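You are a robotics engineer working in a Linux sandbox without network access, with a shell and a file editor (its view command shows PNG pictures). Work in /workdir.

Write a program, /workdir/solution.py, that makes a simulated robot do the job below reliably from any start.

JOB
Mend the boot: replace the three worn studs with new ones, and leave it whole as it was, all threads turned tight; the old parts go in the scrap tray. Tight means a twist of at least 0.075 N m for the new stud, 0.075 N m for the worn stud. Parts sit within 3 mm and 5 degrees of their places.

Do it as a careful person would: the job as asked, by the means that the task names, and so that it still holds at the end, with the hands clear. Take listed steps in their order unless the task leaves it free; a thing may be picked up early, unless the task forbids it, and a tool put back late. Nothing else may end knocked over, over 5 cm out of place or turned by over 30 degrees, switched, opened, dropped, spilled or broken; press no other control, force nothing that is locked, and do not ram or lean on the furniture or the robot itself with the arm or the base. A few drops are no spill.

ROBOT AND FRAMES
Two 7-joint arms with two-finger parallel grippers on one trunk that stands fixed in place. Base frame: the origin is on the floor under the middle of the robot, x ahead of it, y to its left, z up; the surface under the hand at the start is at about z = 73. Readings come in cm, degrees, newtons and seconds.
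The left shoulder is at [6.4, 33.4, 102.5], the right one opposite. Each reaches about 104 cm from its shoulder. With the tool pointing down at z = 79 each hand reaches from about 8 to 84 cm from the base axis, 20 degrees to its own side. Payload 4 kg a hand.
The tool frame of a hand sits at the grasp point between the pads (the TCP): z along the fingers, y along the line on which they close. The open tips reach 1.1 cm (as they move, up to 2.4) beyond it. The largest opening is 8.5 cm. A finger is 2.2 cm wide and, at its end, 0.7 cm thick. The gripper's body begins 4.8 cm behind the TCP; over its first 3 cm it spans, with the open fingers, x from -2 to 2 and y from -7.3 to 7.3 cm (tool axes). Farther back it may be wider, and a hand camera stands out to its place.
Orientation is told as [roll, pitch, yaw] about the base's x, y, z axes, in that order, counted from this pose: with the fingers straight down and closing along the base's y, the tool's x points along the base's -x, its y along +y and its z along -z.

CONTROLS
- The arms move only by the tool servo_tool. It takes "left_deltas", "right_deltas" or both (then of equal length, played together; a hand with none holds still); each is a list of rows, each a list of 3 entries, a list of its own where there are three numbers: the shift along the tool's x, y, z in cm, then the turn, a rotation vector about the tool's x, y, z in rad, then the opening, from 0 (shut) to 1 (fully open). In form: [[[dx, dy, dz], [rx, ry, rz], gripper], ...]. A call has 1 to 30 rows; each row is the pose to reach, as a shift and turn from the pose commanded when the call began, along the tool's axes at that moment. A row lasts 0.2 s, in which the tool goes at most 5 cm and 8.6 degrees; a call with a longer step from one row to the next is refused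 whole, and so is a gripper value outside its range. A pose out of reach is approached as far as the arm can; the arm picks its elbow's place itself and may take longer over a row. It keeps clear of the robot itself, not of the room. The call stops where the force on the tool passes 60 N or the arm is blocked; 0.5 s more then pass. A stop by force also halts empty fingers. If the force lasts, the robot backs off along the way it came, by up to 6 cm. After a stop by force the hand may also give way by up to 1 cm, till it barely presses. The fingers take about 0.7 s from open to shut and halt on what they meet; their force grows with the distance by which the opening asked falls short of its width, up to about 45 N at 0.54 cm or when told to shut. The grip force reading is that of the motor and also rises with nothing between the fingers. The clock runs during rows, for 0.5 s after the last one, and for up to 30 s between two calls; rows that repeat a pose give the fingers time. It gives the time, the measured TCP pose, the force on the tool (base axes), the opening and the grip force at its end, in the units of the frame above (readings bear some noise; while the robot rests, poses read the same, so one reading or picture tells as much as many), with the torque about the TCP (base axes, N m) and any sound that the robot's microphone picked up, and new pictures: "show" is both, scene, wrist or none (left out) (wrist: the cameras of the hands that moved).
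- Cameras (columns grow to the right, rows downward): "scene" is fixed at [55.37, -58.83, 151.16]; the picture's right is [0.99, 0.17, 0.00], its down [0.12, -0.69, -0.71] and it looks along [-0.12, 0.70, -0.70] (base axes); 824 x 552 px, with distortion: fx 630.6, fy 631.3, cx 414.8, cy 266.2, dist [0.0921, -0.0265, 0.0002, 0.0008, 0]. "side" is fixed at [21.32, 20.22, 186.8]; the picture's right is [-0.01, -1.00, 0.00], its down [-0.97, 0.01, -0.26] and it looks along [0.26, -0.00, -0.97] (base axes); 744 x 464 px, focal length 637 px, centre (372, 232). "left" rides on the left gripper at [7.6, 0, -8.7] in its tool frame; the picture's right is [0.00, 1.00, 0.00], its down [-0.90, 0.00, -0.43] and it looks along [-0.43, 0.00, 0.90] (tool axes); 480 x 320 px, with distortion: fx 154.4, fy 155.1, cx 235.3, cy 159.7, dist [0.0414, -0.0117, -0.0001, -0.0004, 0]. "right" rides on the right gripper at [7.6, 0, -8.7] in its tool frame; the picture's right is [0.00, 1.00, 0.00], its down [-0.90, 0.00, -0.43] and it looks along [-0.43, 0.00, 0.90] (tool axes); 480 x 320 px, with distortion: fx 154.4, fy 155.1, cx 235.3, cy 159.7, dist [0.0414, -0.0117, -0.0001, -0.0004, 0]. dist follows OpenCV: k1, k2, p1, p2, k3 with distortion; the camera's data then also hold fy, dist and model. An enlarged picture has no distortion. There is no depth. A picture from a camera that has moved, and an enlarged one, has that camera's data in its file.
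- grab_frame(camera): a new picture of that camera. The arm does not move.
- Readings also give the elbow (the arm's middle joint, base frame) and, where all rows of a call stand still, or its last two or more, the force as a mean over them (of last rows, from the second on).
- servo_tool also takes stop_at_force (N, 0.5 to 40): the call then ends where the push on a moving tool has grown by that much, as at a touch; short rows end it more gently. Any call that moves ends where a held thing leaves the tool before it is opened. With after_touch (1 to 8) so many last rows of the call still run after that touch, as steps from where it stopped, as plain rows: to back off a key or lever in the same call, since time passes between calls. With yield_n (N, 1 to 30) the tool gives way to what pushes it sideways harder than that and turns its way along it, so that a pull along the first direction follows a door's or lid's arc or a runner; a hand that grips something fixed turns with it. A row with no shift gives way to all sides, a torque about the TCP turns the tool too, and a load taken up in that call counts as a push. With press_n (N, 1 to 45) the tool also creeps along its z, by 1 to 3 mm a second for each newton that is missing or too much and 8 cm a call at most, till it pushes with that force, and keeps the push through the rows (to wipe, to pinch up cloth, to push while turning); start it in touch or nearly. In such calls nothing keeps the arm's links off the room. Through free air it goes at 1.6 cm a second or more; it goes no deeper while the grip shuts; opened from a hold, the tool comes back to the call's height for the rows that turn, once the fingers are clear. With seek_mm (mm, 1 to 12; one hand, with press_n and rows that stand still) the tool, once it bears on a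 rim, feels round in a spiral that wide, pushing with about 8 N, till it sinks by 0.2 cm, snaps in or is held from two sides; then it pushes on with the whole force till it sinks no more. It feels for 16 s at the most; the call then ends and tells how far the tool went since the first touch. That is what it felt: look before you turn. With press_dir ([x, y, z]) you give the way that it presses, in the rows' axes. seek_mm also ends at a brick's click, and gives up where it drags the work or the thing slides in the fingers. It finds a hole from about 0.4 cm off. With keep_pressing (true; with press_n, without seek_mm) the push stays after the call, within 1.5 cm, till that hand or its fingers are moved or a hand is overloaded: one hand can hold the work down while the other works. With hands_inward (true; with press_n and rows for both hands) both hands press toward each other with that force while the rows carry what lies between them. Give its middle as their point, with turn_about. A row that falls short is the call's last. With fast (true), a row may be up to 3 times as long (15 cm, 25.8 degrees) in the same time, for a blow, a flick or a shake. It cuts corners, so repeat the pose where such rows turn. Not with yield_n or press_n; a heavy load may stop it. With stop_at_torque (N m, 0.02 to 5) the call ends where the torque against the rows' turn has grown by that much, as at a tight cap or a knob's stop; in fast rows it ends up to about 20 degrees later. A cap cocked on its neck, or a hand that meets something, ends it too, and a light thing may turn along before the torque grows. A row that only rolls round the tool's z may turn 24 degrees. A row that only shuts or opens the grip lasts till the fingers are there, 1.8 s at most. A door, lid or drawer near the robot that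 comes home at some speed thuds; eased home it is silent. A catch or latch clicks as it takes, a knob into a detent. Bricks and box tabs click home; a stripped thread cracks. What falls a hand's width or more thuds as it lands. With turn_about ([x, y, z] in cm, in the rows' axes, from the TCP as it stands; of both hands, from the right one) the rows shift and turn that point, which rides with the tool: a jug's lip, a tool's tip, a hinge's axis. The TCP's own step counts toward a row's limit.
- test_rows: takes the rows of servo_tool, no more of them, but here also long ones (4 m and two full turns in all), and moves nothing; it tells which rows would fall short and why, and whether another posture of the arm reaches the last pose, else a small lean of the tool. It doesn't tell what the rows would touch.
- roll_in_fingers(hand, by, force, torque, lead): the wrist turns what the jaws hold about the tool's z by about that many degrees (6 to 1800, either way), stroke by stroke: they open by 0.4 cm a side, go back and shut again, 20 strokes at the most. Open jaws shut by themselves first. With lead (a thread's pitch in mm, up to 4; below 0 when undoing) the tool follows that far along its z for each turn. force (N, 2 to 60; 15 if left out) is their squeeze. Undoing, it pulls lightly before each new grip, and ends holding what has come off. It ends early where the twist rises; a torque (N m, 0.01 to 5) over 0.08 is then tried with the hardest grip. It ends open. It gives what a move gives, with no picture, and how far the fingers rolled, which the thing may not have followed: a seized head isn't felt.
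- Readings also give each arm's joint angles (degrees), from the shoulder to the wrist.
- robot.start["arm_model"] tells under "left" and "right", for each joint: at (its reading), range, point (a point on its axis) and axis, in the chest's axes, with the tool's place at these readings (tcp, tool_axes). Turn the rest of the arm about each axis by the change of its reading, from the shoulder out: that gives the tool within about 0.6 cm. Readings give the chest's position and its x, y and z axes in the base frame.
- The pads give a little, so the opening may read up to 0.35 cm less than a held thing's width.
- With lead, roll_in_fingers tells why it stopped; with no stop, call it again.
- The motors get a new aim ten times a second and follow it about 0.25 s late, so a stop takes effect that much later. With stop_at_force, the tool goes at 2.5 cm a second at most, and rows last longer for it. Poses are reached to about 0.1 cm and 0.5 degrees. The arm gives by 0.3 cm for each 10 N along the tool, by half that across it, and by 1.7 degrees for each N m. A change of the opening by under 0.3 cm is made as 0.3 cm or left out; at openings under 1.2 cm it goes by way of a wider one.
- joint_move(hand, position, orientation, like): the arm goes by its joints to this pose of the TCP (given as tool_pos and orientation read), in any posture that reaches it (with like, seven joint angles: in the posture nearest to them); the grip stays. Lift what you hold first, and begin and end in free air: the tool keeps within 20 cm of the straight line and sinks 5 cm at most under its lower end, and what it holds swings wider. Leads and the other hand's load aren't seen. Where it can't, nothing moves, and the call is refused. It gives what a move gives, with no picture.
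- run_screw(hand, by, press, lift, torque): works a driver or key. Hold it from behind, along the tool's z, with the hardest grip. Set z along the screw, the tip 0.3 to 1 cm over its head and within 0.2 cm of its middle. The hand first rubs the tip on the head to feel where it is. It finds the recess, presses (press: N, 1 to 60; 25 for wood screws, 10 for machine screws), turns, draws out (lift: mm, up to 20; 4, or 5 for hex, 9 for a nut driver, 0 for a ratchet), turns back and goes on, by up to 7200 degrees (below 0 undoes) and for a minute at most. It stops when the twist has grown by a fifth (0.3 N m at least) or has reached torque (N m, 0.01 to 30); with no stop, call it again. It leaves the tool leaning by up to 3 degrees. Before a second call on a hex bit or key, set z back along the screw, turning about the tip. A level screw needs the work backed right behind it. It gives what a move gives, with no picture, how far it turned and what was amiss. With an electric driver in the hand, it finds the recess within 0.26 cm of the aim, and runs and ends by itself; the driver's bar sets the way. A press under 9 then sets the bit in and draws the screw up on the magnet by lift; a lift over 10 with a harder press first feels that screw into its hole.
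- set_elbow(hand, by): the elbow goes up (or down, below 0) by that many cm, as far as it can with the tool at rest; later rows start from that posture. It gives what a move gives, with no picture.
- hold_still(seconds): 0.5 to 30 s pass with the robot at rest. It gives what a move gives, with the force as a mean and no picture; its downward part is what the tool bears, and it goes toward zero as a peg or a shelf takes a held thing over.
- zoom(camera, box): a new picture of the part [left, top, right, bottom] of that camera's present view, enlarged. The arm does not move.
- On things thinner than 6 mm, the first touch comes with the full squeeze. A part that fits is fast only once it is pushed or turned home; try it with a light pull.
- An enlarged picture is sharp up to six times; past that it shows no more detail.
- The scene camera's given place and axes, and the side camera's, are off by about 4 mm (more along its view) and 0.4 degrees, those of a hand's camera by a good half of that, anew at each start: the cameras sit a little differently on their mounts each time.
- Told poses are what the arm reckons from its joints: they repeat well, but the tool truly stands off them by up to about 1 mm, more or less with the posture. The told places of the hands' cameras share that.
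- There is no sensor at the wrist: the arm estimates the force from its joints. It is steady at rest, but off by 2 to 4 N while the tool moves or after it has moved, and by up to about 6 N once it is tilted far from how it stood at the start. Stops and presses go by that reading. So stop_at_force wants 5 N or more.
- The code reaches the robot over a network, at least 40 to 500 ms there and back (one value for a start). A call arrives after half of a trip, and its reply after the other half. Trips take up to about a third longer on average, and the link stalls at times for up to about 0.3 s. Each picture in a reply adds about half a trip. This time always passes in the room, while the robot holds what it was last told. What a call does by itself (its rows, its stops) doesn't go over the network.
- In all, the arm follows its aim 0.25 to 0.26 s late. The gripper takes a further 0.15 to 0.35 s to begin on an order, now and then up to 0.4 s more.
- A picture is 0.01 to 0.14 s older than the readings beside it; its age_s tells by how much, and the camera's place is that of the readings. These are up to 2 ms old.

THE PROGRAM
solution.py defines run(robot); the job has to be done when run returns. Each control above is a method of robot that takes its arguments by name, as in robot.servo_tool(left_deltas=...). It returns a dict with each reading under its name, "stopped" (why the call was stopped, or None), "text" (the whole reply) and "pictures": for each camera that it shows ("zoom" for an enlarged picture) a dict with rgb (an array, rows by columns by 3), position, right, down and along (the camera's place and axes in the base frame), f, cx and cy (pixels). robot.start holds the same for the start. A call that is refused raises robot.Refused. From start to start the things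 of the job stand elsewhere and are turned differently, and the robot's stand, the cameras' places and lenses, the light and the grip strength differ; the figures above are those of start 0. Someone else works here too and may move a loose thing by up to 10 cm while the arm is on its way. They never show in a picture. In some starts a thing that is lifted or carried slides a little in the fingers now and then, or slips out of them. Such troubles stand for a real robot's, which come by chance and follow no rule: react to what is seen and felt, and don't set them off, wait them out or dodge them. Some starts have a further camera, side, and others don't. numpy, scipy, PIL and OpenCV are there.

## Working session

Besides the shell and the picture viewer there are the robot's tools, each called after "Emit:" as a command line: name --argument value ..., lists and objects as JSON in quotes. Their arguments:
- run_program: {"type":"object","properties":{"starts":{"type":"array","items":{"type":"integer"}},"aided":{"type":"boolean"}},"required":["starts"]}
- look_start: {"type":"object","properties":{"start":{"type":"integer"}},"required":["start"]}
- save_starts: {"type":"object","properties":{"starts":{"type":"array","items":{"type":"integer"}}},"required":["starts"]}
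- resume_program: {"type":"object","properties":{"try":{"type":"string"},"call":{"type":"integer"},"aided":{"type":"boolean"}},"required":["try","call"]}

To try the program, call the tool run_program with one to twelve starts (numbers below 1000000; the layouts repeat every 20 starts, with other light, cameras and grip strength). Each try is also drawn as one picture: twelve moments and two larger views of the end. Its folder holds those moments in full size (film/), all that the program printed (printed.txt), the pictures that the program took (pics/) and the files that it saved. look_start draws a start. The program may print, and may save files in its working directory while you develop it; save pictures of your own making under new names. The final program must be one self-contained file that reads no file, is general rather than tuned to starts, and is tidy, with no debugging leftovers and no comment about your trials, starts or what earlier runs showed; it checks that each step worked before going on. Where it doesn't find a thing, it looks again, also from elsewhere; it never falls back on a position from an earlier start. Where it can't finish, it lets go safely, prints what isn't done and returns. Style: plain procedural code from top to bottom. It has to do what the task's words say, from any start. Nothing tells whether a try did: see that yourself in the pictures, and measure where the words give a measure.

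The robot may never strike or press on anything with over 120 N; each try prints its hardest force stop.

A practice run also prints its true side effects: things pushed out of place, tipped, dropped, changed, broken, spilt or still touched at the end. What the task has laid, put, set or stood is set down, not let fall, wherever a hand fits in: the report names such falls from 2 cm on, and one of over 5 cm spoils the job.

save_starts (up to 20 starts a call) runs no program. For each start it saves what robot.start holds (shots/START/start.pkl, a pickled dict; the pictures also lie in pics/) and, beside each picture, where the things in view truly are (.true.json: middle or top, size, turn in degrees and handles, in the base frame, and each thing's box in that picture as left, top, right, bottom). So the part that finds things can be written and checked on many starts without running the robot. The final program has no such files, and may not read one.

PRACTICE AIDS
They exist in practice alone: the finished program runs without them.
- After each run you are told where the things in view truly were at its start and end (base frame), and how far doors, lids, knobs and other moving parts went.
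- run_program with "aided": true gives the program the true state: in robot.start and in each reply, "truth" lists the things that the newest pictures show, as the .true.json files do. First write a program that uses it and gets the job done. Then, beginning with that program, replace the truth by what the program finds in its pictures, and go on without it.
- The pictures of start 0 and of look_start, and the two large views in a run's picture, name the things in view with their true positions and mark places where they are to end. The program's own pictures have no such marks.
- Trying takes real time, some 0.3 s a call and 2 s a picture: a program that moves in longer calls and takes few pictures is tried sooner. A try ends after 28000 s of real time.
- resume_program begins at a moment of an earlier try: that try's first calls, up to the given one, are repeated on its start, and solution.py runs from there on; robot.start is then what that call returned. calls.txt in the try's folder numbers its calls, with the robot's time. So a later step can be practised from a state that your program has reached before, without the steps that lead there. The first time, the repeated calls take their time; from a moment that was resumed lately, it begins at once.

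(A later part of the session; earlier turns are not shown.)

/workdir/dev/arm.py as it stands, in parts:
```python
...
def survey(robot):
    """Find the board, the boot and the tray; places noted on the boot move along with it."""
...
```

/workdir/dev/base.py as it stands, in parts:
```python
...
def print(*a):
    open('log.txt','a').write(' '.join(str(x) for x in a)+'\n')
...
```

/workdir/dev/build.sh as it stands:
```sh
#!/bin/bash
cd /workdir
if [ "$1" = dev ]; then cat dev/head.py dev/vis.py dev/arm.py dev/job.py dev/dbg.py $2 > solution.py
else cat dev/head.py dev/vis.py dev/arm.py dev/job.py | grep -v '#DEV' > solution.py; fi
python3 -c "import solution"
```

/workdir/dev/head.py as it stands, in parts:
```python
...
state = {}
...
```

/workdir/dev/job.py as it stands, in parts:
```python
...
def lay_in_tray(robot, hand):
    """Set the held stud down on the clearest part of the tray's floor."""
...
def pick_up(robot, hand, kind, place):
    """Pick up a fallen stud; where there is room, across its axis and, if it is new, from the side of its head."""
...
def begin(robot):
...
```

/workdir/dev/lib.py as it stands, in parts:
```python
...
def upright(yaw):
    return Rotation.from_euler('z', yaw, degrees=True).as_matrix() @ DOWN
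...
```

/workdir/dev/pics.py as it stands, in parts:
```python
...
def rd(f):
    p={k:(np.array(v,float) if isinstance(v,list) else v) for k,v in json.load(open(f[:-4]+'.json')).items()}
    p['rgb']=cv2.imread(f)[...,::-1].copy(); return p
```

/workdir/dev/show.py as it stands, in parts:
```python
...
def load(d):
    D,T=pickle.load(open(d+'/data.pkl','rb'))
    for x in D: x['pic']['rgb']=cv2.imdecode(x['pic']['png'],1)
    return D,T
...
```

```bash
cd /workdir
echo == 4; python3 dev/key.py 012_start4 0 400 | grep -v cand | sed -n 8,40p; echo == 2;  grep -E "put_aside" runs/012_start2/log.txt | cut -c1-200 | sed -n 1,7p; echo == 5; grep -E "put_aside" runs/012_start5/log.txt | cut -c1-230 | tail -4;  echo == 0; grep -E "put_aside" runs/012_start0/log.txt | cut -c1-230 | grep -E "sink|feel" | head
```

```text
== 4
150 411.1 located worn [59.03 1.07 86.74] 0.71 0.63 [0. 0. 0.] [ 0. 0. 58.] 9.0
151 411.1 SETBACK the worn stud that was lost is not to be seen
174 479.8 located worn [53.84 6.5 87.17] 0.72 0.74 [0. 0. 0.] [0. 0. 2.] 11.4
179 495.3 quality worn 0.43533782387494147
193 528.0 quality worn 0.32633499105247155
199 543.5 quality worn 0.3916907911741183
231 616.5 quality worn 0.3067984727462404
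258 689.8 located worn [59.03 1.06 86.67] 0.74 0.63 [ 0. 0. 58.] [ 0. 0. -2.] 8.5
259 689.8 SETBACK the worn stud that was lost is not to be seen
279 748.3 located worn [53.88 6.48 87.21] 0.7 0.74 [0. 0. 0.] [0. 0. 0.] 11.6
293 787.3 quality worn 0.43292680498647274
326 875.4 quality worn 0.38983687766107006
356 948.4 located worn [59. 1.06 86.75] 0.74 0.63 [0. 0. 0.] [ 0. 0. -2.] 10.3
357 948.4 SETBACK the worn stud that was lost is not to be seen
386 1010.8 quality worn 0.4031987851032157
392 1025.7 quality worn 0.44782126822122714
426 1099.3 quality worn 0.38777615589957126
455 1176.0 located worn [59.02 1.04 86.69] 0.77 0.63 [0. 0. 0.] [0. 0. 0.] 9.6
456 1176.0 SETBACK the worn stud that was lost is not to be seen
476 1226.3 located worn [53.84 6.48 87.2 ] 0.71 0.74 [0. 0. 0.] [0. 0. 2.] 12.0
491 1268.1 quality worn 0.43636231375212714
528 1353.8 quality worn 0.43620478582309846
556 1431.1 located worn [59.03 1.05 86.76] 0.75 0.6 [0. 0. 2.] [0. 0. 0.] 9.2
557 1431.1 SETBACK the worn stud that was lost is not to be seen
564 1444.7 plan [ 55.2 -11.3 76. ] [('left', [54.7, 19.1, 86.5])]
572 1466.1 located new [ 55.36 -10.81 76.68] 0.74 0.67 [ 0. 0. 58.] [0. 0. 0.] 10.6
589 1492.4 LOST n[55.2, -3.5, 86.4] y-97 t35 w[55.0, 24.5, 74.9] y-150 t0
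590 1492.4 SETBACK the stud has slipped out of the fingers
610 1540.2 located new [55.29 -3.48 86.19] 0.55 0.66 [258. 31. 34.] [244. 31. 45.] 7.9
613 1551.2 located new [55.3 -3.48 86.13] 0.7 0.59 [244. 31. 47.] [252. 31. 41.] 7.0
620 1569.7 touch -116.00000000000001 0 [-0.01 0.01 0.88]
622 1571.8 TRUTH pinched n[55.2, -3.5, 86.4] y-96 t37
634 1601.0 TRUTH put aside n[45.1, -18.3, 75.1] y108 t31 n[55.3, -21.9, 76.5] y-90 t0
== 2
  1050.0 r sink<put_aside [30.56, -23.66, 79.79] [-0.2, 44.9, -90.1] F [-1.1, 2.5, 0.1] M 0.1 gap 1.77 41.6 J [-39, 45, -16, 138, -58, 33, 174]  
  1054.2 r feel<put_aside [30.52, -23.61, 76.59] [-0.2, 44.9, -90.1] F [-0.4, 3.1, 0.9] M 0.2 gap 1.77 42.1 J [-53, 58, -36, 137, -36, 15, 153] STOP stopped in row 18 (right hand): the force on the to
  1055.2 r feel<put_aside [30.52, -23.62, 76.58] [0.0, 45.1, -89.9] F [0.6, 2.1, 9.4] M 0.22 gap 1.77 41.4 J [-53, 58, -36, 137, -35, 15, 153]  
  1057.9 r rise<put_aside [30.51, -28.06, 80.73] [0.0, 45.1, -90.2] F [0.6, 3.4, -0.2] M 0.1 gap 2.6 0.0 J [-58, 47, -31, 134, -30, 31, 149]  
  1060.2 r rise<put_aside [30.5, -28.0, 93.22] [0.1, 0.1, -90.1] F [-0.2, -0.5, -1.4] M 0.02 gap 2.6 0.1 J [-8, 2, -20, 128, 0, 49, 77]  
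  1373.4 l sink<put_aside [30.56, 31.84, 79.83] [0.0, 45.1, 90.1] F [1.6, 2.5, 1.3] M -0.35 gap 1.77 41.9 J [-39, 43, 1, 130, -46, 49, 175]  
  1377.7 l feel<put_aside [30.57, 31.79, 76.71] [0.0, 45.1, 90.1] F [1.9, 3.8, 0.2] M -0.34 gap 1.77 42.0 J [-58, 53, -24, 129, -28, 33, 155] STOP stopped in row 19 (left hand): the force on the tool 
== 5
  987.0 l sink<put_aside [45.91, 26.67, 85.2] [-1.2, 27.1, 88.1] F [2.0, 0.6, 1.0] M -0.02 gap 1.2 41.8 J [-48, 47, -59, 111, 19, 40, 77] STOP stopped in row 10 (left hand): the arm was blocked (upper arm on something  ['the left 
  1006.8 l sink<put_aside [45.9, 26.84, 83.79] [-1.5, 32.2, 87.9] F [1.1, 1.2, 2.0] M -0.09 gap 1.2 41.8 J [-48, 48, -52, 111, 7, 37, 92] STOP stopped in row 12 (left hand): the arm was blocked (upper arm on something  ['the left 
  1026.9 l sink<put_aside [45.93, 26.75, 82.75] [-1.6, 35.1, 87.6] F [0.8, 3.1, 1.2] M 0.02 gap 1.2 42.1 J [-46, 49, -46, 111, -1, 37, 103] STOP stopped in row 13 (left hand): the arm was blocked (upper arm on something  ['the lef
  1039.2 l sink<put_aside [45.96, 26.7, 82.97] [-1.5, 35.2, 87.8] F [1.1, 0.8, -1.2] M -0.01 gap 1.2 41.7 J [-47, 49, -47, 111, -1, 37, 102] STOP stopped in row 13 (left hand): the arm was blocked (upper arm on something  ['the le
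== 0
  912.0 l sink<put_aside [40.49, 36.95, 85.36] [-0.8, 26.1, 88.9] F [0.7, -5.1, 1.3] M -0.05 gap 1.8 44.0 J [-71, 59, -77, 114, 39, 55, 69] STOP stopped in row 10 (left hand): the arm was blocked (upper arm on something  ['the lef
  932.2 l sink<put_aside [40.31, 37.7, 80.93] [-0.3, 40.5, 89.5] F [0.1, -1.8, -0.7] M -0.06 gap 1.8 44.3 J [-68, 58, -52, 110, 9, 47, 109] STOP stopped in row 14 (left hand): the arm was blocked (upper arm on something  ['the lef
  952.1 l sink<put_aside [40.17, 37.05, 79.73] [-0.4, 45.0, 89.5] F [-0.4, -2.1, 0.7] M 0.07 gap 1.8 44.6 J [-66, 59, -45, 109, 0, 47, 120]  ['hardest press of base, trunk or arm so far: 143 N', 'stops so far: 2']
  956.5 l feel<put_aside [40.25, 37.14, 76.58] [0.2, 45.1, 90.0] F [0.7, -1.6, 1.9] M -0.08 gap 1.8 44.6 J [-65, 63, -43, 108, 1, 45, 121] STOP stopped in row 19 (left hand): the force on the tool changed by as much as  ['hardest 
  957.6 l feel<put_aside [40.24, 37.15, 76.57] [0.1, 45.3, 89.9] F [0.3, -1.0, 9.0] M -0.07 gap 1.8 44.9 J [-65, 63, -43, 108, 1, 45, 121]  ['hardest press of base, trunk or arm so far: 143 N', 'stops so far: 2']
  1054.6 l sink<put_aside [40.24, 37.36, 79.98] [0.1, 44.5, 90.0] F [-0.3, -1.7, 1.0] M 0.01 gap 1.77 44.9 J [-68, 61, -50, 108, 5, 48, 114]  ['the left upper arm leant on something, up to 18 N', 'hardest press of base, trunk or a
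  1059.2 l feel<put_aside [40.31, 37.66, 78.11] [-0.7, 43.3, 89.5] F [-0.7, -1.5, -0.1] M 0.07 gap 1.77 44.8 J [-66, 60, -45, 109, 2, 45, 119] STOP stopped in row 13 (left hand): the arm was blocked (upper arm on something  ['the 
  1060.3 l feel<put_aside [40.31, 37.69, 77.79] [-0.3, 44.9, 89.2] F [0.1, -1.8, 0.5] M 0.02 gap 1.77 44.1 J [-66, 62, -45, 107, 2, 46, 119]  ['hardest press of base, trunk or arm so far: 143 N', 'stops so far: 3']
  1063.2 l feel<put_aside [40.41, 37.45, 76.76] [-0.9, 44.5, 88.7] F [1.3, -2.3, -0.2] M -0.09 gap 1.77 44.9 J [-65, 63, -44, 108, 3, 45, 120] STOP stopped in row 11 (left hand): the force on the tool changed by as much as  ['the 
  1064.3 l feel<put_aside [40.51, 37.55, 76.68] [-1.0, 44.6, 88.8] F [1.1, -2.6, 0.1] M -0.11 gap 1.77 44.6 J [-66, 63, -44, 107, 3, 45, 120]  ['the left upper arm leant on something, up to 49 N', 'hardest press of base, trunk or 
```

```bash
cd /workdir && python3 - <<'E'
import json,glob
for s in range(20):
    b=None
    for f in glob.glob(f'shots/{s}/pics/*.true.json'):
        for x in json.load(open(f))['things']:
            if 'job board' in x['name']: b=x['centre']
    print(s,b[:2],end='; ')
E
echo; python3 dev/key.py 012_start4 0 900 | grep -v cand | sed -n 41,56p;  echo == 9; python3 dev/key.py 012_start9 0 900 | grep -v cand | sed -n '2,12p;52,66p'; python3 dev/key.py 012_start2 0 900 | grep -E "LOST|put aside|pinched|touch"; python3 dev/key.py 012_start0 0 900 | grep -E "LOST|put aside|pinched|touch"
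```

```text
0 [51.3, 9.1]; 1 [41.3, -0.9]; 2 [41.3, 4.1]; 3 [51.3, 4.1]; 4 [56.3, 9.1]; 5 [56.3, -0.9]; 6 [41.3, -5.9]; 7 [56.3, 14.1]; 8 [61.3, 4.1]; 9 [46.3, 9.1]; 10 [56.3, 4.1]; 11 [61.3, 14.1]; 12 [61.3, 4.1]; 13 [51.3, 4.1]; 14 [61.3, 14.1]; 15 [56.3, -0.9]; 
644 1625.8 located new [ 45.08 -18.23 74.94] 0.68 0.65 [276. 31. 34.] [268. 31. 49.] 9.0
649 1635.9 plan [ 45.1 -18.2 74.9] [('left', [54.7, 19.1, 86.5])]
655 1657.9 located new [ 45.21 -17.99 75.34] 0.64 0.63 [262. 31. -4.] [268. 31. 47.] 10.0
662 1676.5 touch 442.0 -31.0 [ 0.49 -0.1 -8.72]
664 1678.8 TRUTH pinched n[45.1, -18.3, 75.1] y108 t31
679 1717.0 located new [ 45.08 -18.21 74.95] 0.67 0.64 [276. 31. 34.] [266. 31. 49.] 8.1
684 1727.2 plan [ 45.1 -18.2 75. ] [('left', [54.6, 19.1, 86.5])]
690 1748.9 located new [ 45.2 -17.99 75.39] 0.66 0.64 [262. 31. -4.] [266. 31. 49.] 10.2
697 1766.8 touch 442.0 -31.0 [ 0.39 -0.08 -9.03]
699 1769.0 TRUTH pinched n[45.1, -18.3, 75.1] y108 t31
714 1810.0 located new [ 45.11 -18.22 74.99] 0.65 0.62 [276. 31. 34.] [262. 31. -4.] 9.8
721 1828.7 plan [ 45.1 -18.2 75. ] [('left', [54.6, 19.1, 86.5])]
727 1850.7 located new [ 45.19 -18. 75.37] 0.65 0.65 [260. 31. -4.] [268. 31. 49.] 10.4
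734 1870.5 touch 440.0 -31.0 [ 0.74 -0.2 -7.56]
736 1872.9 TRUTH pinched n[45.1, -18.3, 75.1] y108 t31
751 1912.8 located new [ 45.08 -18.22 74.94] 0.65 0.62 [280. 31. 34.] [268. 31. 49.] 9.9
== 9
43 121.1 LOST w[43.2, 31.1, 75.3] y76 t104
44 121.1 SETBACK the stud has slipped out of the fingers
62 161.5 located worn [43.07 30.93 74.83] 0.64 0.57 [ 6. 104. 2.] [ 8. 104. 0.] 7.5
68 180.7 located worn [43.14 30.94 74.86] 0.62 0.59 [ 8. 104. 0.] [ 8. 104. 0.] 8.0
76 198.7 touch 188.0 0 [-0.04 -0.02 -1.96]
78 200.4 TRUTH pinched w[43.2, 31.1, 75.3] y76 t104
85 218.9 located worn [43.1 30.95 74.79] 0.63 0.6 [ 8. 104. 2.] [ 8. 104. 2.] 7.4
93 239.9 touch 68.0 0 [ 0.04 0.03 -2.08]
95 241.8 TRUTH pinched w[43.2, 31.1, 75.3] y76 t104
102 259.0 located worn [43.14 30.99 74.84] 0.62 0.58 [ 8. 104. 2.] [ 8. 104. -2.] 7.1
110 277.2 touch 128.0 0 [-0.01 0.02 -2.02]
377 886.4 located worn [43.15 30.7 74.87] 0.61 0.6 [ 8. 104. 2.] [ 6. 104. 0.] 7.4
385 906.2 touch 68.0 0 [-0.03 0.03 -1.99]
387 907.9 TRUTH pinched w[43.2, 30.8, 75.3] y75 t104
394 925.2 located worn [43.11 30.7 74.79] 0.63 0.62 [ 6. 104. 0.] [ 8. 104. 2.] 7.9
402 944.6 touch 126.0 0 [-0. -0.06 -2.07]
404 946.6 TRUTH pinched w[43.8, 31.3, 75.3] y75 t104
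406 948.6 SETBACK the worn stud cannot be picked up
414 961.0 plan [ 45.5 -11.4 76. ] [('left', [45.2, 19.2, 86.5])]
421 975.1 located new [ 45.3 -11.01 75.46] 0.72 0.73 [0. 0. 2.] [ 0. 0. 58.] 8.4
437 997.8 LOST n[47.5, 18.2, 86.7] y-122 t104 w[43.2, 30.9, 75.3] y75 t104
438 997.8 SETBACK the stud has slipped out of the fingers
458 1045.4 located new [49.13 19.37 86.17] 0.71 0.74 [0. 0. 0.] [0. 0. 0.] 9.7
461 1060.8 located new [48.33 18.95 84.06] 0.58 0.67 [328. 104. 2.] [0. 0. 2.] 21.6
466 1079.1 located new [43.15 30.71 74.8 ] 0.59 0.51 [ 8. 104. 2.] [ 8. 104. 0.] 8.2
472 1097.9 located new [43.22 30.71 74.89] 0.59 0.5 [ 8. 104. 0.] [ 6. 104. 0.] 8.1
43 108.6 LOST w[40.3, 19.7, 74.9] y-150 t0
504 967.0 LOST n[40.3, -2.5, 86.9] y-88 t33 w[40.3, 19.7, 74.9] y-150 t0
536 1033.6 touch 256.0 0 [-0.07 0.03 0.31]
538 1035.4 TRUTH pinched n[40.2, -2.5, 86.9] y-89 t34 w[39.2, -4.8, 86.8] y-89 t0
549 1060.2 TRUTH put aside n[40.3, -21.4, 76.5] y-90 t0 n[30.4, -23.0, 75.1] y97 t31
583 1135.6 touch 438.0 -31.0 [ 0.19 0.33 -5.73]
585 1137.4 TRUTH pinched 
622 1221.9 touch 442.0 -31.0 [ 0. 0.25 -0.88]
624 1224.6 TRUTH pinched n[30.7, -23.0, 75.1] y82 t32
690 1355.0 touch 69.00873308810264 30 [-0.03 -0.04 0.82]
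692 1356.9 TRUTH pinched n[44.8, 20.2, 75.0] y-176 t101
704 1383.4 TRUTH put aside n[30.5, 30.5, 75.2] y67 t180
733 1449.2 touch 0.0 25 [0.02 0.02 1.06]
735 1451.0 TRUTH pinched n[30.5, 30.4, 75.2] y68 t180
41 116.3 LOST w[46.5, 14.0, 76.3] y-30 t104
292 699.1 touch 180.0 30 [-0.01 -0.06 -0.19]
294 701.2 TRUTH pinched w[46.5, 14.1, 76.3] y-32 t105
339 777.9 LOST n[51.3, 11.1, 86.7] y-10 t104 w[51.2, 32.7, 75.3] y118 t104
390 897.5 touch 238.0 0 [ 0.03 -0.02 0.43]
392 899.4 TRUTH pinched n[51.4, 11.0, 86.7] y-12 t103
421 963.0 TRUTH put aside n[40.2, 35.4, 74.9] y27 t104
451 1038.5 touch 276.0 25 [-0.01 0.04 -0.08]
453 1040.5 TRUTH pinched n[40.3, 35.3, 74.9] y20 t103
467 1070.4 TRUTH put aside n[40.4, 36.2, 75.1] y-45 t31 w[51.2, 32.7, 75.3] y118 t104
501 1157.7 touch 428.0 -31.0 [ 0.08 0.02 -0.32]
503 1159.6 TRUTH pinched n[40.5, 36.2, 75.1] y-47 t31
543 1220.3 LOST n[49.8, 19.6, 87.4] y6 t0 w[51.2, 32.7, 75.3] y118 t104Traceback (most recent call last):
  File "<stdin>", line 7, in <module>
TypeError: 'NoneType' object is not subscriptable
```

```bash
cd /workdir && cat dev/pics.py dev/show.py | head -40; ls runs/012_start2/pics | sed -n 1,24p | tr '\n' ' '
```

```text
import glob,json,cv2,numpy as np
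def rd(f):
    p={k:(np.array(v,float) if isinstance(v,list) else v) for k,v in json.load(open(f[:-4]+'.json')).items()}
    p['rgb']=cv2.imread(f)[...,::-1].copy(); return p
import pickle,cv2,numpy as np,glob,sys
def load(d):
    D,T=pickle.load(open(d+'/data.pkl','rb'))
    for x in D: x['pic']['rgb']=cv2.imdecode(x['pic']['png'],1)
    return D,T
def grid(ims,cols,out):
    H=max(i.shape[0] for i in ims);W=max(i.shape[1] for i in ims)
    ims=[cv2.copyMakeBorder(i,0,H-i.shape[0],0,W-i.shape[1],0) for i in ims]
    while len(ims)%cols: ims.append(np.zeros_like(ims[0]))
    cv2.imwrite(out,np.vstack([np.hstack(ims[i:i+cols]) for i in range(0,len(ims),cols)])[...,::-1])
000_left.json 000_left.png 000_right.json 000_right.png 000_scene.json 000_scene.png 000_side.json 000_side.png 007_zoom.json 007_zoom.png 010_zoom.json 010_zoom.png 012_zoom.json 012_zoom.png 017_zoom.json 017_zoom.png 019_zoom.json 019_zoom.png 030_left.json 030_left.png 058_left.json 058_left.png 064_scene.json 064_scene.png 
```

```bash
cd /workdir && python3 - <<'E'
import cv2,glob,numpy as np,sys
sys.path.insert(0,'dev')
from pics import rd
exec(open('dev/head.py').read()); exec(open('dev/vis.py').read())
p=rd('shots/0/pics/000_scene.png')
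im=p['rgb'].copy()
ims=[cv2.resize(im[0:230,160:400],None,fx=2.2,fy=2.2,interpolation=cv2.INTER_CUBIC)]
fs=sorted(glob.glob('runs/012_start0/film/*.png')); print(fs)
for f in (fs[6],fs[9]):
    a=cv2.imread(f)[...,::-1]; print(a.shape); ims.append(cv2.resize(a[20:330,260:580],(528,506)))
cv2.imwrite('v/m.png',np.hstack([cv2.resize(i,(528,506)) for i in ims])[...,::-1])
E
```

```text
['runs/012_start0/film/00_0s.png', 'runs/012_start0/film/01_46s.png', 'runs/012_start0/film/02_80s.png', 'runs/012_start0/film/03_123s.png', 'runs/012_start0/film/04_201s.png', 'runs/012_start0/film/05_319s.png', 'runs/012_start0/film/06_447s.png', 'runs/012_start0/film/07_622s.png', 'runs/012_start0/film/08_775s.png', 'runs/012_start0/film/09_918s.png', 'runs/012_start0/film/10_1072s.png', 'runs/012_start0/film/11_1221s.png']
(400, 640, 3)
(400, 640, 3)
```

View /workdir/v/m.png

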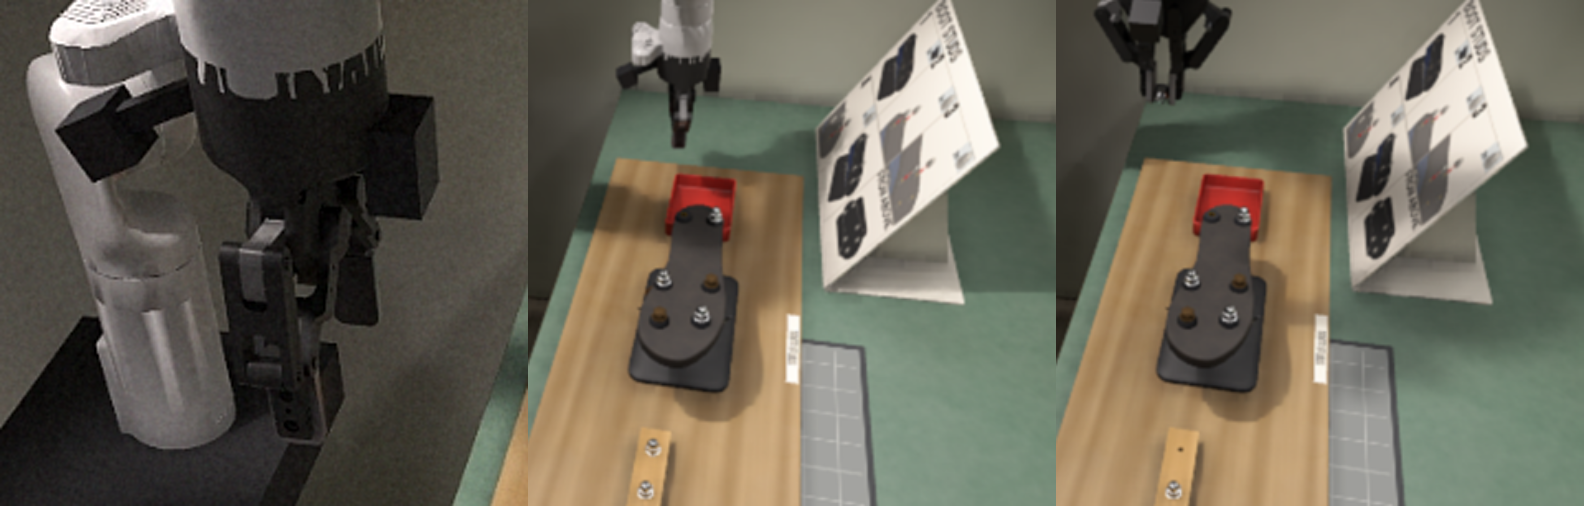

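```bash
cd /workdir
grep -n -E "^ *[0-9]+" runs/012_start10/calls.txt | sed -n 1,3p | cut -c1-160; awk '$0 ~ /12[34]\.[05] s|229\.5 s/' runs/012_start10/calls.txt | cut -c1-120;  awk '$0 ~ /129\.7 s|241\.7 s/' runs/012_start5/calls.txt | cut -c1-120; cp solution.py dev/last_dev.py; cat > solution.py <<'E'
def run(robot):
    robot.hold_still(seconds=2)
E
```

```text
1:1 1.6 s servo_tool
2:2 3.9 s servo_tool
3:3 5.5 s servo_tool
46 123.0 s servo_tool
47 124.5 s servo_tool
93 229.5 s servo_tool
47 129.7 s servo_tool
95 241.7 s servo_tool
```

Emit:
resume_program --try "012_start10" --call 47

```text
start 10: the program ran to its end; ended at 127 s after 1 calls; force stops 0; side effects: stud worn0 was dropped, not set down; picture: runs/013_start10/film.png
truly, at the start (base frame, cm): new stud middle [55.3, -15.9, 76.5], turned -90.0 degrees; new stud middle [58.9, 14.5, 87.1], turned -90.0 degrees; new stud middle [53.8, 1.3, 87.1], turned -90.0 degrees; new stud middle [55.3, -21.4, 76.5], turned -90.0 degrees; new stud middle [55.3, -26.9, 76.5], turned -90.0 degrees; new stud middle [59.0, -3.9, 87.1], turned -90.0 degrees; worn stud middle [54.7, 14.5, 86.8], turned -90.0 degrees; worn stud middle [59.6, 1.9, 86.8], turned -90.0 degrees; worn stud middle [54.2, -4.7, 86.8], turned -90.0 degrees; scrap top [56.3, 30.1, 74.5], turned -90.0 degrees; football boot middle [56.8, 4.1, 80.3], turned -90.0 degrees; scrap tray middle [56.3, 30.1, 75.5], turned -90.0 degrees; boot studs job board middle [56.3, 4.1, 74.4], turned -90.0 degrees
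truly, at the end (base frame, cm): new stud middle [55.3, -15.9, 76.5], turned -90.0 degrees; new stud middle [58.9, 14.5, 87.1], turned -90.0 degrees; new stud middle [53.8, 1.3, 87.1], turned -90.0 degrees; new stud middle [55.3, -21.4, 76.5], turned -90.0 degrees; new stud middle [55.3, -26.9, 76.5], turned -90.0 degrees; new stud middle [59.0, -3.9, 87.1], turned -90.0 degrees; worn stud middle [57.6, 27.2, 75.3], turned -158.0 degrees; worn stud middle [59.6, 1.9, 86.8], turned -90.0 degrees; worn stud middle [54.2, -4.7, 86.8], turned -90.0 degrees; scrap top [56.3, 30.1, 74.5], turned -90.0 degrees; scrap tray middle [56.3, 30.1, 75.5], turned -90.0 degrees; football boot middle [56.8, 4.1, 80.3], turned -90.0 degrees; boot studs job board middle [56.3, 4.1, 74.4], turned -90.0 degrees; boot stud leaflet middle [91.5, 27.0, 86.3], turned -100.0 degrees
```

Emit:
resume_program --try "012_start5" --call 95

```text
start 5: the program ran to its end; ended at 245 s after 1 calls; force stops 0; side effects: stud worn0 was dropped, not set down; picture: runs/014_start5/film.png
truly, at the start (base frame, cm): new stud middle [55.3, -20.9, 76.5], turned -90.0 degrees; new stud middle [58.9, 9.5, 87.1], turned -90.0 degrees; new stud middle [53.8, -3.7, 87.1], turned -90.0 degrees; new stud middle [55.3, -26.4, 76.5], turned -90.0 degrees; new stud middle [55.3, -31.9, 76.5], turned -90.0 degrees; new stud middle [59.0, -8.9, 87.1], turned -90.0 degrees; worn stud middle [54.7, 9.5, 86.8], turned -90.0 degrees; worn stud middle [59.6, -3.1, 86.8], turned -90.0 degrees; worn stud middle [54.2, -9.7, 86.8], turned -90.0 degrees; scrap top [56.3, 25.1, 74.5], turned -90.0 degrees; football boot middle [56.8, -0.9, 80.3], turned -90.0 degrees; scrap tray middle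 [56.3, 25.1, 75.5], turned -90.0 degrees; boot studs job board middle [56.3, -0.9, 74.4], turned -90.0 degrees
truly, at the end (base frame, cm): new stud middle [55.3, -20.9, 76.5], turned -90.0 degrees; new stud middle [58.8, 9.5, 87.1], turned -90.0 degrees; new stud middle [53.7, -3.8, 87.1], turned -90.0 degrees; new stud middle [55.3, -26.4, 76.5], turned -90.0 degrees; new stud middle [55.3, -31.9, 76.5], turned -90.0 degrees; new stud middle [59.0, -8.9, 87.1], turned -90.0 degrees; worn stud middle [56.3, 23.5, 75.3], turned -9.0 degrees; worn stud middle [59.5, -3.1, 86.8], turned -90.0 degrees; worn stud middle [54.2, -9.8, 86.8], turned -90.0 degrees; scrap top [56.3, 25.2, 74.5], turned -90.0 degrees; scrap tray middle [56.3, 25.2, 75.5], turned -90.0 degrees; football boot middle [56.7, -0.9, 80.3], turned -90.0 degrees; boot studs job board middle [56.3, -0.9, 74.4], turned -90.0 degrees; boot stud leaflet middle [92.0, 19.7, 86.3], turned -69.0 degrees
```

```bash
cd /workdir && cat > dev/x_relay.py <<'E'


def run(robot):
    r0 = robot.start
    r1 = robot.grab_frame(camera='left'); r2 = robot.grab_frame(camera='right')
    class R: pass
    import pickle
    s0 = dict(r0); s0['pictures'] = {'left': r1['pictures']['left'], 'right': r2['pictures']['right']}
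    s0['arm_model'] = r0.get('arm_model') or pickle.load(open('/workdir/shots/5/start.pkl', 'rb'))['arm_model']
    robot.start = s0
    begin(robot)
    state['out'] = {'left'}
    state['gap', 'left'] = 2.6
    survey(robot)
    pick_up(robot, 'left', 'worn', np.array([56.3, 23.5, 75.0]))
    lay_in_tray(robot, 'left')
    print(open('log.txt').read()[-900:])
E
dev/build.sh dev dev/x_relay.py; grep -E "pinch|lift_free|lay_in|let_go" runs/012_start10/log.txt | sed -n 1,14p | cut -c1-128; echo;  grep -E "pinch|lift_free|lay_in|let_go" runs/012_start5/log.txt | sed -n 1,14p | cut -c1-128
```

```text
  90.0 l lift_free<unscrew [54.72, 14.48, 89.51] [0.0, 0.2, -90.2] F [-0.3, -1.1, -1.1] M 0.13 gap 1.4 45.4 J [57, 54, 74, 85, -
  91.5 l lift_free<unscrew [54.72, 14.48, 89.51] [0.0, 0.2, -90.2] F [0.1, -1.9, 1.5] M 0.14 gap 1.4 44.3 J [57, 54, 74, 85, -52
  118.5 l lift_free<unscrew [54.69, 14.49, 91.09] [0.2, 0.4, -90.0] F [-1.1, -1.0, 2.9] M 0.04 gap 1.4 44.8 J [56, 50, 70, 84, -
  191.1 l set_gap<pinch [57.58, 27.14, 93.11] [-0.2, 0.0, 179.9] F [-0.4, -0.3, 1.0] M 0.24 gap 3.0 0.1 J [30, 38, 42, 82, -25, 
  196.0 l sink<pinch [57.54, 27.11, 83.26] [-0.3, 0.0, 179.9] F [0.7, -1.6, 0.4] M 0.03 gap 3.0 0.2 J [28, 45, 38, 89, -31, 56, 
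  201.8 l feel<pinch [57.64, 27.09, 76.89] [0.2, 0.1, 179.9] F [0.9, -2.7, 2.0] M 0.15 gap 3.0 0.0 J [26, 50, 34, 91, -36, 48, 2
  202.9 l feel<pinch [57.65, 27.08, 76.88] [0.1, 0.2, 179.9] F [-0.4, -2.6, 6.7] M 0.2 gap 3.0 0.2 J [26, 50, 34, 91, -36, 48, 2
  204.7 l back_off<pinch [57.61, 27.08, 77.0] [0.1, 0.0, 179.9] F [-0.1, -3.6, 2.5] M 0.22 gap 1.76 45.5 J [26, 50, 34, 91, -35,
TRUTH pinched [('worn', [57.5, 27.0, 75.3], -159.0, 179), ('foot', [56.8, 4.1, 80.3], -90.0, 0)]
  207.3 l lift_free<pinch [57.57, 27.07, 78.21] [0.1, 0.1, 179.9] F [0.0, -3.5, 0.2] M 0.01 gap 1.76 44.7 J [27, 49, 35, 91, -35
  213.7 l lay_in_tray<scrap_worn [56.38, 28.13, 93.21] [-0.2, -0.2, -88.9] F [0.9, -3.0, 1.3] M -0.03 gap 1.76 44.8 J [44, 52, 7
  219.7 l sink<lay_in_tray [56.38, 28.26, 80.59] [0.2, 0.0, -88.9] F [0.5, -1.8, 1.2] M -0.03 gap 1.76 45.2 J [42, 61, 71, 94, -
  224.8 l feel<lay_in_tray [56.42, 28.17, 77.01] [0.1, 0.0, -88.9] F [1.2, -0.1, 1.0] M 0.16 gap 1.76 45.0 J [41, 64, 69, 95, -6
  225.9 l feel<lay_in_tray [56.44, 28.16, 76.99] [0.4, 0.0, -88.9] F [1.7, 0.1, 5.4] M 0.12 gap 1.76 45.0 J [41, 64, 69, 95, -65

  122.9 l lift_free<unscrew [54.63, 9.37, 91.08] [0.3, 0.2, -89.8] F [1.1, -0.4, -0.9] M 0.06 gap 1.4 42.2 J [58, 50, 66, 79, -4
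  201.2 l set_gap<pinch [59.18, 24.05, 93.2] [-0.2, 0.0, 179.9] F [-0.8, 1.4, 2.9] M 0.13 gap 2.99 0.1 J [36, 43, 52, 77, -34, 7
  206.4 l sink<pinch [59.24, 24.11, 82.73] [-0.2, -0.1, 179.8] F [-0.1, -0.8, 3.4] M 0.18 gap 2.99 0.0 J [35, 50, 47, 85, -39, 6
  212.2 l feel<pinch [59.25, 24.05, 76.81] [0.3, 0.0, 179.9] F [0.0, -0.3, 2.6] M 0.18 gap 2.99 0.1 J [33, 55, 43, 87, -44, 55, 
  213.4 l feel<pinch [59.28, 24.01, 76.79] [-0.1, 0.0, 179.9] F [-1.2, -0.2, 6.6] M 0.17 gap 2.99 0.7 J [33, 55, 44, 87, -44, 55
  215.6 l back_off<pinch [59.25, 24.07, 76.9] [-0.1, 0.0, 179.9] F [0.4, -0.3, -0.3] M 0.14 gap 1.77 41.6 J [33, 55, 44, 87, -43
TRUTH pinched [('worn', [59.2, 24.1, 75.3], -101.0, 180), ('foot', [56.7, -0.9, 80.3], -90.0, 0)]
  218.4 l lift_free<pinch [59.19, 24.07, 78.07] [-0.1, 0.0, 179.9] F [0.1, 1.4, -0.1] M 0.09 gap 1.77 42.2 J [34, 54, 44, 87, -4
  225.4 l lay_in_tray<scrap_worn [56.23, 23.73, 93.2] [0.0, -0.1, -88.7] F [-1.9, 1.9, 2.3] M 0.1 gap 1.77 41.6 J [49, 58, 88, 8
  231.5 l sink<lay_in_tray [56.18, 23.59, 80.53] [0.0, -0.2, -88.7] F [1.7, 0.8, 3.2] M 0.1 gap 1.77 41.3 J [49, 68, 80, 93, -68
  236.7 l feel<lay_in_tray [56.2, 23.64, 76.87] [0.0, 0.3, -88.2] F [0.1, -0.2, 3.1] M 0.16 gap 1.72 41.8 J [49, 71, 78, 94, -72
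  237.9 l feel<lay_in_tray [56.22, 23.66, 76.87] [0.0, -0.1, -88.2] F [-1.5, -0.4, 8.1] M 0.13 gap 1.72 42.2 J [48, 71, 78, 94, 
  239.7 l back_off<let_go [56.22, 23.62, 76.87] [0.0, -0.1, -88.2] F [-0.3, 0.2, 2.4] M 0.11 gap 2.6 0.0 J [48, 71, 78, 94, -72,
  241.7 l rise<lay_in_tray [56.17, 23.58, 93.23] [0.0, -0.1, -88.2] F [0.5, -0.3, -2.3] M 0.06 gap 2.6 0.1 J [50, 58, 88, 84, -5
```

Emit:
resume_program --try "012_start5" --call 95

```text
start 5: the program ran to its end; ended at 316 s after 34 calls; force stops 0; side effects: stud worn0 was dropped, not set down; picture: runs/015_start5/film.png
truly, at the start (base frame, cm): new stud middle [55.3, -20.9, 76.5], turned -90.0 degrees; new stud middle [58.9, 9.5, 87.1], turned -90.0 degrees; new stud middle [53.8, -3.7, 87.1], turned -90.0 degrees; new stud middle [55.3, -26.4, 76.5], turned -90.0 degrees; new stud middle [55.3, -31.9, 76.5], turned -90.0 degrees; new stud middle [59.0, -8.9, 87.1], turned -90.0 degrees; worn stud middle [54.7, 9.5, 86.8], turned -90.0 degrees; worn stud middle [59.6, -3.1, 86.8], turned -90.0 degrees; worn stud middle [54.2, -9.7, 86.8], turned -90.0 degrees; scrap top [56.3, 25.1, 74.5], turned -90.0 degrees; football boot middle [56.8, -0.9, 80.3], turned -90.0 degrees; scrap tray middle [56.3, 25.1, 75.5], turned -90.0 degrees; boot studs job board middle [56.3, -0.9, 74.4], turned -90.0 degrees
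truly, at the end (base frame, cm): new stud middle [55.3, -20.9, 76.5], turned -90.0 degrees; new stud middle [58.8, 9.5, 87.1], turned -90.0 degrees; new stud middle [53.7, -3.8, 87.1], turned -90.0 degrees; new stud middle [55.3, -26.4, 76.5], turned -90.0 degrees; new stud middle [55.3, -31.9, 76.5], turned -90.0 degrees; new stud middle [59.0, -8.9, 87.1], turned -90.0 degrees; worn stud middle [56.2, 23.4, 75.3], turned -121.0 degrees; worn stud middle [59.5, -3.1, 86.8], turned -90.0 degrees; worn stud middle [54.2, -9.8, 86.8], turned -90.0 degrees; scrap top [56.4, 25.2, 74.5], turned -90.0 degrees; scrap tray middle [56.4, 25.2, 75.5], turned -90.0 degrees; football boot middle [56.7, -0.9, 80.3], turned -90.0 degrees; boot studs job board middle [56.3, -0.9, 74.4], turned -90.0 degrees; boot stud leaflet middle [92.0, 19.7, 86.3], turned -69.0 degrees
 23.45, 93.24] [-0.3, -0.1, -89.2] F [-1.1, -0.1, 1.8] M 0.18 gap 1.77 41.5 J [49, 53, 81, 84, -53, 86, -59]  
  305.1 l sink<lay_in_tray [56.13, 23.56, 80.56] [0.2, -0.1, -89.1] F [0.3, 1.2, 3.1] M 0.22 gap 1.77 42.0 J [48, 63, 73, 93, -63, 73, -53]  
  310.2 l feel<lay_in_tray [56.1, 23.54, 76.91] [0.2, -0.2, -89.1] F [-0.2, -0.1, 3.3] M 0.19 gap 1.77 41.4 J [47, 66, 71, 94, -67, 71, -51] STOP stopped in row 22 (left hand): the force on the tool changed by as much as  
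  311.4 l feel<lay_in_tray [56.2, 23.47, 76.9] [-0.2, 0.3, -89.1] F [-1.5, -0.2, 7.9] M 0.2 gap 1.77 42.0 J [47, 66, 71, 93, -66, 71, -52]  
  313.3 l back_off<let_go [56.17, 23.47, 76.91] [-0.2, 0.3, -89.1] F [-0.2, -0.1, 1.6] M 0.16 gap 2.6 0.1 J [47, 66, 71, 93, -66, 71, -52]  
  315.4 l rise<lay_in_tray [56.13, 23.55, 93.23] [0.0, -0.1, -89.0] F [-0.4, -2.0, 1.0] M 0.11 gap 2.6 0.0 J [49, 53, 81, 84, -53, 86, -59]
```

```bash
cd /workdir && cat > solution.py <<'E'
def run(robot):
    robot.hold_still(seconds=2)
E
grep -E "^(45|46|47|48) " runs/012_start10/calls.txt; grep -h -E "heard|thud" runs/012_start10/log.txt runs/012_start5/log.txt | cut -c1-60,150-300
```

```text
45 121.7 s servo_tool
46 123.0 s servo_tool
47 124.5 s servo_tool
48 124.7 s grab_frame
  123.0 l set_gap<slip [56.39, 29.86, 93.15] [0.1, 0.3, -90.]
  282.2 r set_gap<slip [55.88, -26.95, 93.17] [-0.1, 0.0, 90d']
  128.1 l set_gap<slip [57.17, 26.21, 93.1] [-0.2, 0.0, -89.']
  711.1 r spin<locate [54.61, 9.71, 93.31] [0.1, -0.1, 129.4 row 2 (right hand): the held thing left the tool; the commanded  ['heard: thud']
```

Emit:
resume_program --try "012_start10" --call 93

```text
start 10: the program ran to its end; ended at 232 s after 1 calls; force stops 0; side effects: none; picture: runs/016_start10/film.png
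truly, at the start (base frame, cm): new stud middle [55.3, -15.9, 76.5], turned -90.0 degrees; new stud middle [58.9, 14.5, 87.1], turned -90.0 degrees; new stud middle [53.8, 1.3, 87.1], turned -90.0 degrees; new stud middle [55.3, -21.4, 76.5], turned -90.0 degrees; new stud middle [55.3, -26.9, 76.5], turned -90.0 degrees; new stud middle [59.0, -3.9, 87.1], turned -90.0 degrees; worn stud middle [54.7, 14.5, 86.8], turned -90.0 degrees; worn stud middle [59.6, 1.9, 86.8], turned -90.0 degrees; worn stud middle [54.2, -4.7, 86.8], turned -90.0 degrees; scrap top [56.3, 30.1, 74.5], turned -90.0 degrees; football boot middle [56.8, 4.1, 80.3], turned -90.0 degrees; scrap tray middle [56.3, 30.1, 75.5], turned -90.0 degrees; boot studs job board middle [56.3, 4.1, 74.4], turned -90.0 degrees
truly, at the end (base frame, cm): new stud middle [55.3, -15.9, 76.5], turned -90.0 degrees; new stud middle [58.9, 14.5, 87.1], turned -90.0 degrees; new stud middle [53.8, 1.3, 87.1], turned -90.0 degrees; new stud middle [55.3, -21.4, 76.5], turned -90.0 degrees; new stud middle [55.3, -26.9, 76.5], turned -90.0 degrees; new stud middle [59.0, -3.9, 87.1], turned -90.0 degrees; worn stud middle [56.3, 28.0, 75.3], turned -68.0 degrees; worn stud middle [59.6, 1.9, 86.8], turned -90.0 degrees; worn stud middle [54.2, -4.7, 86.8], turned -90.0 degrees; scrap top [56.2, 30.1, 74.5], turned -90.0 degrees; scrap tray middle [56.2, 30.1, 75.5], turned -90.0 degrees; football boot middle [56.8, 4.1, 80.3], turned -90.0 degrees; boot studs job board middle [56.3, 4.1, 74.4], turned -90.0 degrees; boot stud leaflet middle [91.5, 27.0, 86.3], turned -100.0 degrees
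```

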